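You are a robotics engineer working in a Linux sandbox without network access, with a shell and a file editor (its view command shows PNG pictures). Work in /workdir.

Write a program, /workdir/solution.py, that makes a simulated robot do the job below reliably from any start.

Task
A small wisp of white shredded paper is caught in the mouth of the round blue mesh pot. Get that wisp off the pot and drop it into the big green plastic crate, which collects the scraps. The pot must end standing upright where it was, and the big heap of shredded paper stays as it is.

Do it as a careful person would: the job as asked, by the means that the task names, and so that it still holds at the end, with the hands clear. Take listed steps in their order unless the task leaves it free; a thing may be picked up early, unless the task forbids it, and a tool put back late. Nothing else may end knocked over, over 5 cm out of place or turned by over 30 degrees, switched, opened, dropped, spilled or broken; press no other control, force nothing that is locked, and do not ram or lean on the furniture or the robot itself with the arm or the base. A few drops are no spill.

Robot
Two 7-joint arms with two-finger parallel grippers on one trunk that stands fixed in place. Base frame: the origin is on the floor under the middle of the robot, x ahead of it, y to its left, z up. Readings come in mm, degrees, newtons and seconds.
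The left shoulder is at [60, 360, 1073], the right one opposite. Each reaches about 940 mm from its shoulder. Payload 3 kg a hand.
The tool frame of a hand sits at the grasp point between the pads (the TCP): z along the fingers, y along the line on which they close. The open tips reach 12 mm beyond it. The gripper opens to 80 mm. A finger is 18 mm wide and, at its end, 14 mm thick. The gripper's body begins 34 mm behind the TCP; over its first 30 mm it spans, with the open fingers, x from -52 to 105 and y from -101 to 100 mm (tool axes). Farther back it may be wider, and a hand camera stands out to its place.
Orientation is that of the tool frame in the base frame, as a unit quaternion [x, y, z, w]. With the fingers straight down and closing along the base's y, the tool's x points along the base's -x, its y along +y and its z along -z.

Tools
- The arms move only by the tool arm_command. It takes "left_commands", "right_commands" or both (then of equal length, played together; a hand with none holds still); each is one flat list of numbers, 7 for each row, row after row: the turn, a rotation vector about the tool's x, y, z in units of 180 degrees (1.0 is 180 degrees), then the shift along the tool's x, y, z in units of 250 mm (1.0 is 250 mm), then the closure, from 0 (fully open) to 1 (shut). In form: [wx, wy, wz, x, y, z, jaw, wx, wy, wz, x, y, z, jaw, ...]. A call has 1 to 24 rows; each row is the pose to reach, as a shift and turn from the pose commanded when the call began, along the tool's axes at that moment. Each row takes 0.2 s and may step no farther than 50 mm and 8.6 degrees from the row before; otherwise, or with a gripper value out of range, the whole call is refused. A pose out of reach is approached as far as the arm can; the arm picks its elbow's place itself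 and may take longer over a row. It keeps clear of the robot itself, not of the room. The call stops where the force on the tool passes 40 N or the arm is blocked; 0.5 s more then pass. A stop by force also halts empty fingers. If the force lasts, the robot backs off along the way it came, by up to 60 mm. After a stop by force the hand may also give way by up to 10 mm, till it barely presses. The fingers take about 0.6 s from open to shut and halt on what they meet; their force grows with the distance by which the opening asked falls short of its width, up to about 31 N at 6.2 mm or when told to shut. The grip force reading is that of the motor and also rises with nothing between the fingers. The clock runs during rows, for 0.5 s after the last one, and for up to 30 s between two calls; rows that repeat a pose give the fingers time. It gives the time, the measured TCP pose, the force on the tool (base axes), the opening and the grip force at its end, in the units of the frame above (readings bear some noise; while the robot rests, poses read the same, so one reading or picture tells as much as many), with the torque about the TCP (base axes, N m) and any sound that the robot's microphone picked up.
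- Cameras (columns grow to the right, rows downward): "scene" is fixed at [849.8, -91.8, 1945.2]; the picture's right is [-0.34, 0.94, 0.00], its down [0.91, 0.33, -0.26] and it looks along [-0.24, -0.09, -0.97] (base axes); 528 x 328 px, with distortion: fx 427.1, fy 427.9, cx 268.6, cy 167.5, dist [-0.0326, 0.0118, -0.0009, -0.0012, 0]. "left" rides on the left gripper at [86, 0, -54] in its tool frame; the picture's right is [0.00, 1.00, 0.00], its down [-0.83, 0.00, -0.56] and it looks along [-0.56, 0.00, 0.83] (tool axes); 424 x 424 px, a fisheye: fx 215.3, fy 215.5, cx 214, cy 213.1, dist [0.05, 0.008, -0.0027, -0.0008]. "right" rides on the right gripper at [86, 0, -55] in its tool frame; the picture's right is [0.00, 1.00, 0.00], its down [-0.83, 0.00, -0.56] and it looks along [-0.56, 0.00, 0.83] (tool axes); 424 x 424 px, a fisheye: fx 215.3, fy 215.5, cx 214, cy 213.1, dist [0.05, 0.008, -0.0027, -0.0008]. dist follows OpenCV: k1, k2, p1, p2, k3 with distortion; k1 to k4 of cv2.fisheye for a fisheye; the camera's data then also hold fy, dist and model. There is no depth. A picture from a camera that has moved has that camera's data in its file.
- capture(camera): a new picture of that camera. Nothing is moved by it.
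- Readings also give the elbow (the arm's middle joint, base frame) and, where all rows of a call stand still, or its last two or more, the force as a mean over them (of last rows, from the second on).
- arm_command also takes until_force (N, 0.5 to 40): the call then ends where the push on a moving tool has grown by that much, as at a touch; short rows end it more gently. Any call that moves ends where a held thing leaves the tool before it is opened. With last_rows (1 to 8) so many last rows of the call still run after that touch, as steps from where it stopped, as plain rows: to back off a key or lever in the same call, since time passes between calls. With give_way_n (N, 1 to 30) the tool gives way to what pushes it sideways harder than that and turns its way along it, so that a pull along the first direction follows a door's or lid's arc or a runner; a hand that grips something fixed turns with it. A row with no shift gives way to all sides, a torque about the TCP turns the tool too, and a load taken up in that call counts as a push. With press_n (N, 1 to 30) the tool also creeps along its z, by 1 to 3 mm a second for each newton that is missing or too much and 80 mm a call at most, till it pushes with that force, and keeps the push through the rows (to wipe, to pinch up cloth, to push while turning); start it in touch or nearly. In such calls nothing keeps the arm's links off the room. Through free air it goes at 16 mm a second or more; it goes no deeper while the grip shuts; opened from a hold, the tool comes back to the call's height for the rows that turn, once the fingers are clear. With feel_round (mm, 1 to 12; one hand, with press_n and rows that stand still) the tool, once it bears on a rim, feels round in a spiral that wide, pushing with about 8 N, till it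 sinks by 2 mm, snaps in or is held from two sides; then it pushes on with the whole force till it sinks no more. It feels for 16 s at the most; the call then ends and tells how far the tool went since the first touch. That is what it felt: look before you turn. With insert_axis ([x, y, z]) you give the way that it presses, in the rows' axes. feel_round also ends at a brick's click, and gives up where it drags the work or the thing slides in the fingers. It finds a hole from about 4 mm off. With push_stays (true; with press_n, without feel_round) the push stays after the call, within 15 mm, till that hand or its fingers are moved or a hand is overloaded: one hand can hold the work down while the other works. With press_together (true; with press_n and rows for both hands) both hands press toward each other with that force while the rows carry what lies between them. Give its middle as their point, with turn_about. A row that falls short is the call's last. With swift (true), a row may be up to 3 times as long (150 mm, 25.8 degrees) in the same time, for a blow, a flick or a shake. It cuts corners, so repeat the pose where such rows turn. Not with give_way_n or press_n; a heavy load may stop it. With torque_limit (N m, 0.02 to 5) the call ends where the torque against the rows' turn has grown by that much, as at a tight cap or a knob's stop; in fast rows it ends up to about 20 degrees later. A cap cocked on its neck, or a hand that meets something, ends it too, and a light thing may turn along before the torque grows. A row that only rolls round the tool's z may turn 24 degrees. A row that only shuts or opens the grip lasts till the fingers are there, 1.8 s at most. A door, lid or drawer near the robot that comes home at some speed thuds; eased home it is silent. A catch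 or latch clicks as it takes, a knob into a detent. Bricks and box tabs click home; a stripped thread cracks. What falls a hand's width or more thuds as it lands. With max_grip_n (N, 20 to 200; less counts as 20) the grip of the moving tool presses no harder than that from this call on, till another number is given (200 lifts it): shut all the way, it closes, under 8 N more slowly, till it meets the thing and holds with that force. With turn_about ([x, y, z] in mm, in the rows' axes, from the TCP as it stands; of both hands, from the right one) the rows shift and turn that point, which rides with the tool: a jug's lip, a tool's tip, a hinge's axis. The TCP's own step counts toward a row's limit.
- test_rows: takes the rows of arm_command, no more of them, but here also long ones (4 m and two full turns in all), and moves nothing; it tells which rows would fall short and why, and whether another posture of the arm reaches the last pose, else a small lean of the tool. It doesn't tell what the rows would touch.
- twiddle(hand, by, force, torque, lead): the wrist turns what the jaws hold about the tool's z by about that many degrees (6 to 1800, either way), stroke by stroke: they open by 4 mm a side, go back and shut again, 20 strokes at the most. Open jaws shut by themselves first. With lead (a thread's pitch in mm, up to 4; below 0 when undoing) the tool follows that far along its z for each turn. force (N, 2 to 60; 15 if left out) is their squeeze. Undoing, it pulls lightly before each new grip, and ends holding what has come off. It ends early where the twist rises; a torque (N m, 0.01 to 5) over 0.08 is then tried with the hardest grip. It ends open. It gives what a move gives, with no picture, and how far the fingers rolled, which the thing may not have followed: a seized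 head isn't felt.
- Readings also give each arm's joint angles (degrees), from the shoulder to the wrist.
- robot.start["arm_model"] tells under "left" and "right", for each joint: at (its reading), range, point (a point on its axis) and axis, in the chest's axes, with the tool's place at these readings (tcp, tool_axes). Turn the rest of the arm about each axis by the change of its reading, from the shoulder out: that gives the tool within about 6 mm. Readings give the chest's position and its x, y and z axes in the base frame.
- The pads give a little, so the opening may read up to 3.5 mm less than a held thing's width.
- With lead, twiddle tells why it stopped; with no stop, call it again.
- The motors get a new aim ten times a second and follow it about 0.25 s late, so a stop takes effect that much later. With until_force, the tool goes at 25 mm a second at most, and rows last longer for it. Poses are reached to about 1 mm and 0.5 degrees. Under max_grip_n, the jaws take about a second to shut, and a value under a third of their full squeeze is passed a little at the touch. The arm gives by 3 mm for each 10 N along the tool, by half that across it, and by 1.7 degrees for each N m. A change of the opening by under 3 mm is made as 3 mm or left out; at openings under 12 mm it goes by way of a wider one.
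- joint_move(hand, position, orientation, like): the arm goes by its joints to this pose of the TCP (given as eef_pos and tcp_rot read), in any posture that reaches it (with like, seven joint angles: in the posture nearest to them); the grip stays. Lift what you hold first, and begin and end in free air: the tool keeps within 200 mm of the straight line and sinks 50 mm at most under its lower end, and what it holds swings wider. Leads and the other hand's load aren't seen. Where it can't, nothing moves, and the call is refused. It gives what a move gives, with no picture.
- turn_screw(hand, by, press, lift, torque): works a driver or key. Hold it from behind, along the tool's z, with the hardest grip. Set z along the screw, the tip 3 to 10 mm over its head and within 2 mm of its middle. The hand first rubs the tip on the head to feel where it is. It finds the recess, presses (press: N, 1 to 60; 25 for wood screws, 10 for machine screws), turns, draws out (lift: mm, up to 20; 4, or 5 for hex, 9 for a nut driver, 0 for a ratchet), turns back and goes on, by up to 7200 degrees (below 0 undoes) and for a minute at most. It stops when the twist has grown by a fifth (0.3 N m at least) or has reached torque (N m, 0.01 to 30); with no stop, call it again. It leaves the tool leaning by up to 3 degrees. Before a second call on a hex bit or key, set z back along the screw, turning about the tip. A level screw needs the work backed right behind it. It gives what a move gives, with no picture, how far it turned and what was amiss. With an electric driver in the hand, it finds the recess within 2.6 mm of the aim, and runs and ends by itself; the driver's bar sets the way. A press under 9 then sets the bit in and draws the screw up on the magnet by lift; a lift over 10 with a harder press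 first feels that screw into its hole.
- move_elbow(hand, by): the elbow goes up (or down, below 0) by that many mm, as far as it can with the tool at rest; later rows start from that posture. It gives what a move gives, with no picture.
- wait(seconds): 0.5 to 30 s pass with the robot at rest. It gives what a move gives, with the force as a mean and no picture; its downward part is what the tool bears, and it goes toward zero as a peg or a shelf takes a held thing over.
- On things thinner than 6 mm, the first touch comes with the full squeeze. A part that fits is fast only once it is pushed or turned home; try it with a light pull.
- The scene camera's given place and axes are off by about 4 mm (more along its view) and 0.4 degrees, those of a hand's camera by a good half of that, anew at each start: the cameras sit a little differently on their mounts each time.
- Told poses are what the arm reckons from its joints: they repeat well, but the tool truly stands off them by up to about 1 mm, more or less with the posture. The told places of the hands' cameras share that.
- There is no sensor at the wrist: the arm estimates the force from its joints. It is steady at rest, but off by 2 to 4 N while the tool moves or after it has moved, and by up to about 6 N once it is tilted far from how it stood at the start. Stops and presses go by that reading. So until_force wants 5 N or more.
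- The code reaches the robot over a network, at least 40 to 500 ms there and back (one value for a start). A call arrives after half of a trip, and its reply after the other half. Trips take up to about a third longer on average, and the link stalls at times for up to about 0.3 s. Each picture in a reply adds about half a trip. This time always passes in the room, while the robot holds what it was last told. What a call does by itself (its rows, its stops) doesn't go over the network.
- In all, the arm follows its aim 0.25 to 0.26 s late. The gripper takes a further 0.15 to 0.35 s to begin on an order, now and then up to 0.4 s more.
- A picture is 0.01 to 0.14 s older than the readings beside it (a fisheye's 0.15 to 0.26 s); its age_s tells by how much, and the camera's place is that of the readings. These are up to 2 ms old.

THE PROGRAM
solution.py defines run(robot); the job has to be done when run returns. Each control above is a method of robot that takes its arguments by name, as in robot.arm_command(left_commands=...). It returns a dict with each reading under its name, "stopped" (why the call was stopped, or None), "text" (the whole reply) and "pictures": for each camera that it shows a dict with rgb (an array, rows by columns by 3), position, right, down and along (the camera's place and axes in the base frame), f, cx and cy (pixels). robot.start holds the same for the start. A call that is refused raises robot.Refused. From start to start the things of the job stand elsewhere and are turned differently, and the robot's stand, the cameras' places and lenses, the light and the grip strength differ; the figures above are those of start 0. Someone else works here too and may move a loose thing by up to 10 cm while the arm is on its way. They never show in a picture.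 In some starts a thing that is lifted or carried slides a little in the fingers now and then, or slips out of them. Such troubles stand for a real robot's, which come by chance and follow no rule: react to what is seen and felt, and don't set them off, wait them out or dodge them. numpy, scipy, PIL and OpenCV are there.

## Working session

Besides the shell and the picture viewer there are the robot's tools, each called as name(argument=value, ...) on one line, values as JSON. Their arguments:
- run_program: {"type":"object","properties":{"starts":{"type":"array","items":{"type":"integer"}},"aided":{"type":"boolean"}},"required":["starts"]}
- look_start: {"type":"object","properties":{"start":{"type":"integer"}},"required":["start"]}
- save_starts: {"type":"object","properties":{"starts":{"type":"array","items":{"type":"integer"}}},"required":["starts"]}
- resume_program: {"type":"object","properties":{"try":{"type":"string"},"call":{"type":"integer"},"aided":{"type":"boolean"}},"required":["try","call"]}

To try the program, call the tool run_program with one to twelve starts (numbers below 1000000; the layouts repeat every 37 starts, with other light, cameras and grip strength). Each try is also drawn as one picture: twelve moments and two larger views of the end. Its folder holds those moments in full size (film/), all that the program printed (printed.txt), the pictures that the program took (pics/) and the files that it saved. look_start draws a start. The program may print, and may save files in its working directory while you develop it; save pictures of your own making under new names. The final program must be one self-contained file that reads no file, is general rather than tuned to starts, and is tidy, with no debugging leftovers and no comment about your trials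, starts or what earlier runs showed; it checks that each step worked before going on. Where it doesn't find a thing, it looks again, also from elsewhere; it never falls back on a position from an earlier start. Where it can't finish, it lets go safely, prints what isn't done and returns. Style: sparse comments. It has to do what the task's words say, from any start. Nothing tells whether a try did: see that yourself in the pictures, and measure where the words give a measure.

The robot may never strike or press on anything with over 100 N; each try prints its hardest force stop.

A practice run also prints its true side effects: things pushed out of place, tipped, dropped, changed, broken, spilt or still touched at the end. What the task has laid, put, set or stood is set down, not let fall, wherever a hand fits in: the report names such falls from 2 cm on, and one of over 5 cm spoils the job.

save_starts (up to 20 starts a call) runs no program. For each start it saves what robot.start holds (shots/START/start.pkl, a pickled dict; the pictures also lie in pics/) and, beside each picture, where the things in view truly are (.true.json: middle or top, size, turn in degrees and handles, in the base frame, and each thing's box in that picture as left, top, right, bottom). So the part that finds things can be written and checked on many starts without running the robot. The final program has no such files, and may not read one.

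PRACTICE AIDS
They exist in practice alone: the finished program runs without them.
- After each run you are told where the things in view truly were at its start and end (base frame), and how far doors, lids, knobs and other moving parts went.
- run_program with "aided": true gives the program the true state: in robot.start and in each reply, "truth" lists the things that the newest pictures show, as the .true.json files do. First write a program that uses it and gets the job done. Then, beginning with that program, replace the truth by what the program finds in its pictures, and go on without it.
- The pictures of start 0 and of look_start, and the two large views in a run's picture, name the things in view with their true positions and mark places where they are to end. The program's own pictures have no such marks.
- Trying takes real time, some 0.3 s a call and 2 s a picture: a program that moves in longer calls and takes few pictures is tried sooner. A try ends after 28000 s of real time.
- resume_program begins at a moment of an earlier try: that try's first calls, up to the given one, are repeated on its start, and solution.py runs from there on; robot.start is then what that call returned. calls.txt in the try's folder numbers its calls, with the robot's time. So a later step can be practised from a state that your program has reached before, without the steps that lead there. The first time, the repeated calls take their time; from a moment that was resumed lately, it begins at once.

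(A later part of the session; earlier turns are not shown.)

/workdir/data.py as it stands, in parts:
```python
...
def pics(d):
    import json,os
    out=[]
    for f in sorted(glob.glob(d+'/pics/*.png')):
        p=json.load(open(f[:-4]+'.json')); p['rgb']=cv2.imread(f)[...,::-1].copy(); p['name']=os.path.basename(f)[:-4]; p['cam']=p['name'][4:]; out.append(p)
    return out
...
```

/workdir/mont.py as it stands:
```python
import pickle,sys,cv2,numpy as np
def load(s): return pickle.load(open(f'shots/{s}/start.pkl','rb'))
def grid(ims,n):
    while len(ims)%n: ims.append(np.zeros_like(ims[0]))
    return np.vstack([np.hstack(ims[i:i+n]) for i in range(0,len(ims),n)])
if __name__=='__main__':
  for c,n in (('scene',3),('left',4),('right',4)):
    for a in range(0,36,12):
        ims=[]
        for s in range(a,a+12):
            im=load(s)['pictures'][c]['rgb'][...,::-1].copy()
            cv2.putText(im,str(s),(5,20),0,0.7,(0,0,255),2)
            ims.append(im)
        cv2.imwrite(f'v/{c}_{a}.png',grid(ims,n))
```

run_program(starts=[200,201,202,203,204,205,206,207,208,209,210,211], aided=true)

```text
start 200: the program ran to its end; ended at 117 s after 124 calls; force stops 0; side effects: none; picture: runs/015_start200/film.png
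truly, at the start (base frame, mm): wisp of shredded paper middle [680.0, 160.0, 865.0], turned -90.0 degrees; delivery crate middle [649.0, -306.0, 845.0], turned 79.0 degrees; pen pot middle [680.0, 160.0, 809.0], turned -90.0 degrees
truly, at the end (base frame, mm): wisp of shredded paper middle [788.0, 109.0, 774.0]; delivery crate middle [649.0, -306.0, 845.0], turned 79.0 degrees; pen pot middle [680.0, 160.0, 809.0], turned -90.0 degrees; gift with a red bow middle [960.0, 257.0, 859.0], turned -89.0 degrees; maroon gift middle [961.0, 259.0, 792.0], turned -90.0 degrees; gift with a pink bow middle [1153.0, 255.0, 859.0], turned -91.0 degrees; gift with a pink knot middle [1152.0, 257.0, 792.0], turned -90.0 degrees
truly, parts that move: upper blank right front tab turns from 90 (shut) to 0 (open) degrees: -0 at the start, -0 to -0 on the way, -0 at the end
DROP edge 45 280 [788.0, 109.0, 774.0]
Trying again: the wisp slipped out of the fingers
Trying again: the hand has no room to take the wisp
Trying again: the hand has no room to take the wisp
Trying again: the hand has no room to take the wisp
Trying again: the hand has no room to take the wisp
Trying again: the hand has no room to take the wisp
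Trying again: the hand has no room to take the wisp
Trying again: the hand has no room to take the wisp
Not done: the wisp is not in the crate

start 201: the program ran to its end; ended at 107 s after 78 calls; force stops 0; side effects: none; picture: runs/015_start201/film.png
truly, at the start (base frame, mm): wisp of shredded paper middle [730.0, 160.0, 865.0], turned -90.0 degrees; delivery crate middle [745.0, -325.0, 845.0], turned 167.0 degrees; pen pot middle [730.0, 160.0, 809.0], turned -90.0 degrees
truly, at the end (base frame, mm): wisp of shredded paper middle [732.0, 160.0, 808.0]; delivery crate middle [745.0, -325.0, 845.0], turned 167.0 degrees
truly, parts that move: upper blank right front tab turns from 90 (shut) to 0 (open) degrees: -0 at the start, -0 to -0 on the way, -0 at the end
DROP edge 45 348 [732.0, 160.0, 808.0]
Trying again: the wisp slipped out of the fingers
Not done: the wisp is nowhere to be seen

start 202: the program ran to its end; ended at 135 s after 86 calls; force stops 0; side effects: none; picture: runs/015_start202/film.png
truly, at the start (base frame, mm): wisp of shredded paper middle [680.0, 160.0, 865.0], turned -90.0 degrees; delivery crate middle [704.0, -277.0, 845.0], turned 131.0 degrees; pen pot middle [680.0, 160.0, 809.0], turned -90.0 degrees
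truly, at the end (base frame, mm): wisp of shredded paper middle [708.0, -276.0, 792.0]; delivery crate middle [704.0, -277.0, 845.0], turned 131.0 degrees
truly, parts that move: upper blank right front tab turns from 90 (shut) to 0 (open) degrees: -0 at the start, -0 to -0 on the way, -0 at the end
DROP pot 0 210 [677.0, 166.0, 872.0]
Trying again: the wisp slipped out of the fingers
Done: the wisp lies in the crate and the pot stands in its place.

start 203: the program ran to its end; ended at 121 s after 119 calls; force stops 0; side effects: none; picture: runs/015_start203/film.png
truly, at the start (base frame, mm): wisp of shredded paper middle [730.0, 160.0, 865.0], turned -90.0 degrees; delivery crate middle [779.0, -201.0, 845.0], turned 21.0 degrees
truly, at the end (base frame, mm): wisp of shredded paper middle [734.0, 48.0, 779.0]; delivery crate middle [779.0, -201.0, 845.0], turned 21.0 degrees; pen pot middle [730.0, 160.0, 809.0], turned -90.0 degrees; gift with a red bow middle [1010.0, 257.0, 859.0], turned -89.0 degrees; maroon gift middle [1011.0, 259.0, 792.0], turned -91.0 degrees
truly, parts that move: upper blank right front tab turns from 90 (shut) to 0 (open) degrees: -0 at the start, -0 to -0 on the way, -0 at the end
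DROP table 106.0 212 [734.0, 48.0, 779.0]
Trying again: the wisp slipped out of the fingers
Trying again: the hand has no room to take the wisp
Trying again: the hand has no room to take the wisp
Trying again: the hand has no room to take the wisp
Trying again: the hand has no room to take the wisp
Trying again: the hand has no room to take the wisp
Trying again: the hand has no room to take the wisp
Trying again: the hand has no room to take the wisp
Not done: the wisp is not in the crate

start 204: the program ran to its end; ended at 149 s after 85 calls; force stops 0; side effects: none; picture: runs/015_start204/film.png
truly, at the start (base frame, mm): wisp of shredded paper middle [630.0, 110.0, 865.0], turned -90.0 degrees; delivery crate middle [714.0, -189.0, 845.0], turned 95.0 degrees; pen pot middle [630.0, 110.0, 809.0], turned -90.0 degrees; gift with a red bow middle [910.0, 207.0, 859.0], turned -89.0 degrees
truly, at the end (base frame, mm): wisp of shredded paper middle [724.0, -169.0, 791.0]; delivery crate middle [714.0, -189.0, 845.0], turned 96.0 degrees
truly, parts that move: upper blank right front tab turns from 90 (shut) to 0 (open) degrees: -0 at the start, -0 to -0 on the way, -0 at the end; lower blank right front tab turns from 90 (shut) to 0 (open) degrees: -0 at the start, -0 to -0 on the way, -0 at the end
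DROP wall 69 124 [642.0, 55.0, 872.0]
Trying again: the wisp slipped out of the fingers
Done: the wisp lies in the crate and the pot stands in its place.

start 205: the program ran to its end; ended at 129 s after 121 calls; force stops 0; side effects: none; picture: runs/015_start205/film.png
truly, at the start (base frame, mm): wisp of shredded paper middle [630.0, 160.0, 865.0], turned -90.0 degrees; delivery crate middle [633.0, -134.0, 845.0], turned 100.0 degrees; pen pot middle [630.0, 160.0, 809.0], turned -90.0 degrees
truly, at the end (base frame, mm): wisp of shredded paper middle [598.0, 92.0, 793.0]; delivery crate middle [633.0, -134.0, 845.0], turned 100.0 degrees; pen pot middle [630.0, 160.0, 809.0], turned -90.0 degrees; gift with a red bow middle [910.0, 257.0, 859.0], turned -89.0 degrees; maroon gift middle [911.0, 259.0, 792.0], turned -91.0 degrees
truly, parts that move: upper blank right front tab turns from 90 (shut) to 0 (open) degrees: -0 at the start, -0 to -0 on the way, -0 at the end
DROP rim 104 104 [598.0, 92.0, 793.0]
Trying again: the wisp slipped out of the fingers
Trying again: the hand has no room to take the wisp
Trying again: the hand has no room to take the wisp
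Trying again: the hand has no room to take the wisp
Trying again: the hand has no room to take the wisp
Trying again: the hand has no room to take the wisp
Trying again: the hand has no room to take the wisp
Trying again: the hand has no room to take the wisp
Not done: the wisp is not in the crate

start 206: the program ran to its end; ended at 149 s after 92 calls; force stops 0; side effects: none; picture: runs/015_start206/film.png
truly, at the start (base frame, mm): wisp of shredded paper middle [680.0, 160.0, 865.0], turned -90.0 degrees; delivery crate middle [730.0, -203.0, 845.0], turned -123.0 degrees; pen pot middle [680.0, 160.0, 809.0], turned -90.0 degrees
truly, at the end (base frame, mm): wisp of shredded paper middle [681.0, 161.0, 809.0]; delivery crate middle [730.0, -203.0, 845.0], turned -123.0 degrees; pen pot middle [680.0, 160.0, 809.0], turned -90.0 degrees
truly, parts that move: upper blank right front tab turns from 90 (shut) to 0 (open) degrees: -0 at the start, -0 to -0 on the way, -0 at the end; tape roll turns from 0 (shut) to 360 (open) degrees: -0 at the start, -0 to -0 on the way, -0 at the end
DROP edge 45 150 [681.0, 161.0, 809.0]
Trying again: the wisp slipped out of the fingers
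Not done: the wisp is nowhere to be seen

start 207: the program ran to its end; ended at 119 s after 117 calls; force stops 0; side effects: none; picture: runs/015_start207/film.png
truly, at the start (base frame, mm): wisp of shredded paper middle [680.0, 210.0, 865.0], turned -90.0 degrees; delivery crate middle [721.0, -101.0, 845.0], turned -29.0 degrees; pen pot middle [680.0, 210.0, 809.0], turned -90.0 degrees
truly, at the end (base frame, mm): wisp of shredded paper middle [726.0, 149.0, 781.0]; delivery crate middle [721.0, -101.0, 845.0], turned -29.0 degrees; pen pot middle [680.0, 210.0, 809.0], turned -90.0 degrees; gift with a red bow middle [960.0, 307.0, 859.0], turned -89.0 degrees; maroon gift middle [961.0, 309.0, 792.0], turned -91.0 degrees
truly, parts that move: upper blank right front tab turns from 90 (shut) to 0 (open) degrees: -0 at the start, -0 to -0 on the way, -0 at the end
DROP table 85 146 [726.0, 149.0, 781.0]
Trying again: the wisp slipped out of the fingers
Trying again: the hand has no room to take the wisp
Trying again: the hand has no room to take the wisp
Trying again: the hand has no room to take the wisp
Trying again: the hand has no room to take the wisp
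Trying again: the hand has no room to take the wisp
Trying again: the hand has no room to take the wisp
Trying again: the hand has no room to take the wisp
Not done: the wisp is not in the crate

start 208: the program ran to its end; ended at 74 s after 52 calls; force stops 0; side effects: none; picture: runs/015_start208/film.png
truly, at the start (base frame, mm): wisp of shredded paper middle [630.0, 210.0, 865.0], turned -90.0 degrees; delivery crate middle [657.0, -208.0, 845.0], turned -157.0 degrees; pen pot middle [630.0, 210.0, 809.0], turned -90.0 degrees
truly, at the end (base frame, mm): wisp of shredded paper middle [702.0, -193.0, 786.0]; delivery crate middle [657.0, -208.0, 845.0], turned -157.0 degrees
truly, parts that move: upper blank right front tab turns from 90 (shut) to 0 (open) degrees: -0 at the start, -0 to -0 on the way, -0 at the end
DROP rim 280 280 [702.0, -193.0, 786.0]
Trying again: the wisp slipped out of the fingers
Done: the wisp lies in the crate and the pot stands in its place.

start 209: the program ran to its end; ended at 270 s after 160 calls; force stops 0; side effects: none; picture: runs/015_start209/film.png
truly, at the start (base frame, mm): wisp of shredded paper middle [680.0, 160.0, 865.0], turned -90.0 degrees; delivery crate middle [703.0, -193.0, 845.0], turned 22.0 degrees
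truly, at the end (base frame, mm): wisp of shredded paper middle [622.0, 60.0, 774.0]; delivery crate middle [703.0, -193.0, 845.0], turned 22.0 degrees; pen pot middle [680.0, 159.0, 809.0], turned -90.0 degrees; gift with a red bow middle [960.0, 257.0, 859.0], turned -89.0 degrees; maroon gift middle [961.0, 259.0, 792.0], turned -91.0 degrees
truly, parts that move: upper blank right front tab turns from 90 (shut) to 0 (open) degrees: -0 at the start, -0 to -0 on the way, -0 at the end; lower blank right front tab turns from 90 (shut) to 0 (open) degrees: -0 at the start, -0 to -0 on the way, -0 at the end
DROP rim 212 212 [622.0, 60.0, 774.0]
Trying again: the wisp slipped out of the fingers
Trying again: the wisp has been moved
Trying again: the left hand stopped short (stopped in row 4 (left hand): the force on the tool changed by as much as was asked; the commanded pose now lies on the row's line, as far along as the tool got)
Trying again: the left hand stopped short (stopped in row 4 (left hand): the force on the tool changed by as much as was asked; the commanded pose now lies on the row's line, as far along as the tool got)
Trying again: the left hand stopped short (stopped in row 3 (left hand): the force on the tool changed by as much as was asked; the commanded pose now lies on the row's line, as far along as the tool got)
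Trying again: the left hand stopped short (stopped in row 4 (left hand): the force on the tool changed by as much as was asked; the commanded pose now lies on the row's line, as far along as the tool got)
Trying again: the left hand stopped short (stopped in row 4 (left hand): the force on the tool changed by as much as was asked; the commanded pose now lies on the row's line, as far along as the tool got)
Trying again: the left hand stopped short (stopped in row 5 (left hand): the force on the tool changed by as much as was asked; the commanded pose now lies on the row's line, as far along as the tool got)
Not done: the wisp is not in the crate

start 210: the program ran to its end; ended at 176 s after 124 calls; force stops 0; side effects: none; picture: runs/015_start210/film.png
truly, at the start (base frame, mm): wisp of shredded paper middle [680.0, 160.0, 865.0], turned -90.0 degrees; delivery crate middle [731.0, -110.0, 845.0], turned -22.0 degrees; pen pot middle [680.0, 160.0, 809.0], turned -90.0 degrees
truly, at the end (base frame, mm): wisp of shredded paper middle [794.0, 84.0, 774.0]; delivery crate middle [731.0, -110.0, 845.0], turned -22.0 degrees; pen pot middle [680.0, 160.0, 809.0], turned -90.0 degrees; gift with a red bow middle [960.0, 257.0, 859.0], turned -89.0 degrees; maroon gift middle [961.0, 259.0, 792.0], turned -91.0 degrees; gift with a pink bow middle [1153.0, 255.0, 859.0], turned -91.0 degrees; gift with a pink knot middle [1152.0, 257.0, 792.0], turned -90.0 degrees
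truly, parts that move: upper blank right front tab turns from 90 (shut) to 0 (open) degrees: -0 at the start, -0 to -0 on the way, -0 at the end; lower blank right front tab turns from 90 (shut) to 0 (open) degrees: -0 at the start, -0 to -0 on the way, -0 at the end
DROP edge 45 110 [794.0, 84.0, 774.0]
Trying again: the wisp slipped out of the fingers
Trying again: the hand has no room to take the wisp
Trying again: the hand has no room to take the wisp
Trying again: the hand has no room to take the wisp
Trying again: the hand has no room to take the wisp
Trying again: the hand has no room to take the wisp
Trying again: the hand has no room to take the wisp
Trying again: the hand has no room to take the wisp
Not done: the wisp is not in the crate

start 211: the program ran to its end; ended at 114 s after 78 calls; force stops 0; side effects: none; picture: runs/015_start211/film.png
truly, at the start (base frame, mm): wisp of shredded paper middle [680.0, 160.0, 865.0], turned -90.0 degrees; delivery crate middle [685.0, -271.0, 845.0], turned -126.0 degrees; pen pot middle [680.0, 160.0, 809.0], turned -90.0 degrees
truly, at the end (base frame, mm): wisp of shredded paper middle [681.0, 160.0, 809.0]; delivery crate middle [685.0, -271.0, 845.0], turned -126.0 degrees; pen pot middle [680.0, 160.0, 809.0], turned -90.0 degrees
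truly, parts that move: upper blank right front tab turns from 90 (shut) to 0 (open) degrees: -0 at the start, -0 to -0 on the way, -0 at the end
DROP edge 45 202 [681.0, 160.0, 809.0]
Trying again: the wisp slipped out of the fingers
Not done: the wisp is nowhere to be seen
```

```bash
cd /workdir && grep -A32 DROP runs/015_start209/log.txt | cut -c1-170; sed -n '/has been moved/,$p' runs/015_start209/log.txt | cut -c1-170 | head -30; python - <<'EOF'
import glob,cv2
from mont import grid
ims=[]
for s in (200,203,205,207,209,210,201,206,211,204):
    f=sorted(glob.glob(f'runs/015_start{s}/pics/*left.png'))
    from data import pics
    P=[p for p in pics(f'runs/015_start{s}') if p['cam']=='left']
    p=P[12] if s in(201,206,211) else P[14]
    im=p['rgb'][...,::-1].copy(); cv2.putText(im,f"{s} {p['name']}",(5,20),0,.6,(0,0,255),2); ims.append(im)
cv2.imwrite('v/a.png',grid(ims,4))
EOF
```

```text
DROP rim [{'name': 'wisp of shredded paper', 'centre': [622.0, 60.0, 774.0], 'corners': [[663.0, 30.0, 774.0], [644.0, 99.0, 783.0], [587.0, 92.0, 787.0], [607.0, 12.0, 7
   track_pot [view,view,view] -> True pot [675.4 149.2] 0.0s
   look_round -> True crate [ 700.1 -196.2] 22.0 table 760.7 pot [675.4 149.2] 0.4s
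   holding -> False  0.0s
   holding -> False  0.0s
92.9 left [694.  -48.4 994.2] [-103.3    0.3   -0.1] F [-0.8, 0.4, 0.6] w 80.1 
   track_pot [view,view,view] -> True pot [673.4 149.2] 0.0s
   look_round -> True crate [ 700.2 -196.1] 21.9 table 760.7 pot [673.4 149.2] 0.4s
   nearby_wisps 108 20 -> [[512.6 -50.4 868.7],[621.6  60.  780.7]]  0.1s
   plan_grasp left Wisp([512.6 -50.4 868.7]) -> Plan(970,[512.6 -50.4 858.7],[-69.   -9.1 -22.3])  0.3s
   plan_drop left -> Plan(825,[ 677.6 -220.3  885.7],[-72.7 -15.  -13.4])  0.9s
   plan_grasp right Wisp([512.6 -50.4 868.7]) -> Plan(974,[512.6 -50.4 866.9],[105.9 -11.2 -34.4])  0.2s
   plan_drop right -> Plan(742,[ 658.5 -212.9  810.7],[14.4  0.  -0. ])  0.8s
102.7 left [ 399.1  518.9 1225.3] [ 0.  -0.2  0.3] F [0.3, -1.5, -0.5] w 80.1 
106.8 right [ 580.5 -102.4 1002.7] [-37.9   0.2   0.1] F [1.9, -1.1, -0.7] w 80.1 
109.3 right [ 501.8  -42.4 1004.1] [-37.9  -0.2  -0.1] F [2.3, 0.9, 1.3] w 80.1 
   track_pot [view,view,view] -> True pot [675.4 153.2] 0.0s
   look_round -> True crate [ 703.  -195.8] 20.9 table 760.7 pot [675.4 153.2] 0.7s
   examine [512.6 -50.4 868.7] -> None  0.8s
   plan_grasp left Wisp([621.6  60.  780.7]) -> None  0.2s
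   plan_grasp right Wisp([621.6  60.  780.7]) -> None  0.2s
117.4 right [ 401.1 -520.7 1222.9] [ 0.2  0.2 -0.1] F [1.4, 0.9, 0.1] w 80.1 
122.5 left [647.8 -22.  995.3] [-72.3   0.1   0.2] F [-0.2, -0.4, 0.2] w 80.1 
124.9 left [616.9  73.3 995.8] [-72.3   0.1  -0.2] F [0.3, -0.7, -0.4] w 80.1 
   track_pot [view,view,view] -> True pot [723.4 185.2] 0.0s
   look_round -> True crate [ 704.3 -197.6] 201.5 table 760.7 pot [723.4 185.2] 0.7s
   examine [621.6  60.  780.7] -> Wisp([620.1  60.5 770.5])  0.9s
   plan_grasp left Wisp([620.1  60.5 770.5]) -> Plan(859,[615.2  55.3 774.7],[-53.1   0.   -0. ])  0.2s
130.4 left [615.5  55.  995.5] [-53.4  -0.1   0.1] F [-0.6, 1.6, 0.1] w 80.1 
133.9 left [615.2  54.9 829.6] [-53.1  -0.   -0.3] F [-1.7, -0.8, -0.6] w 80.1 
137.6 left [615.1  55.  996.1] [-53.1  -0.   -0.3] F [-0.6, 0.3, -1.3] w 80.1 
   holding -> False  0.0s
   track_pot [view,view,view] -> True pot [677.4 153.2] 0.0s
```

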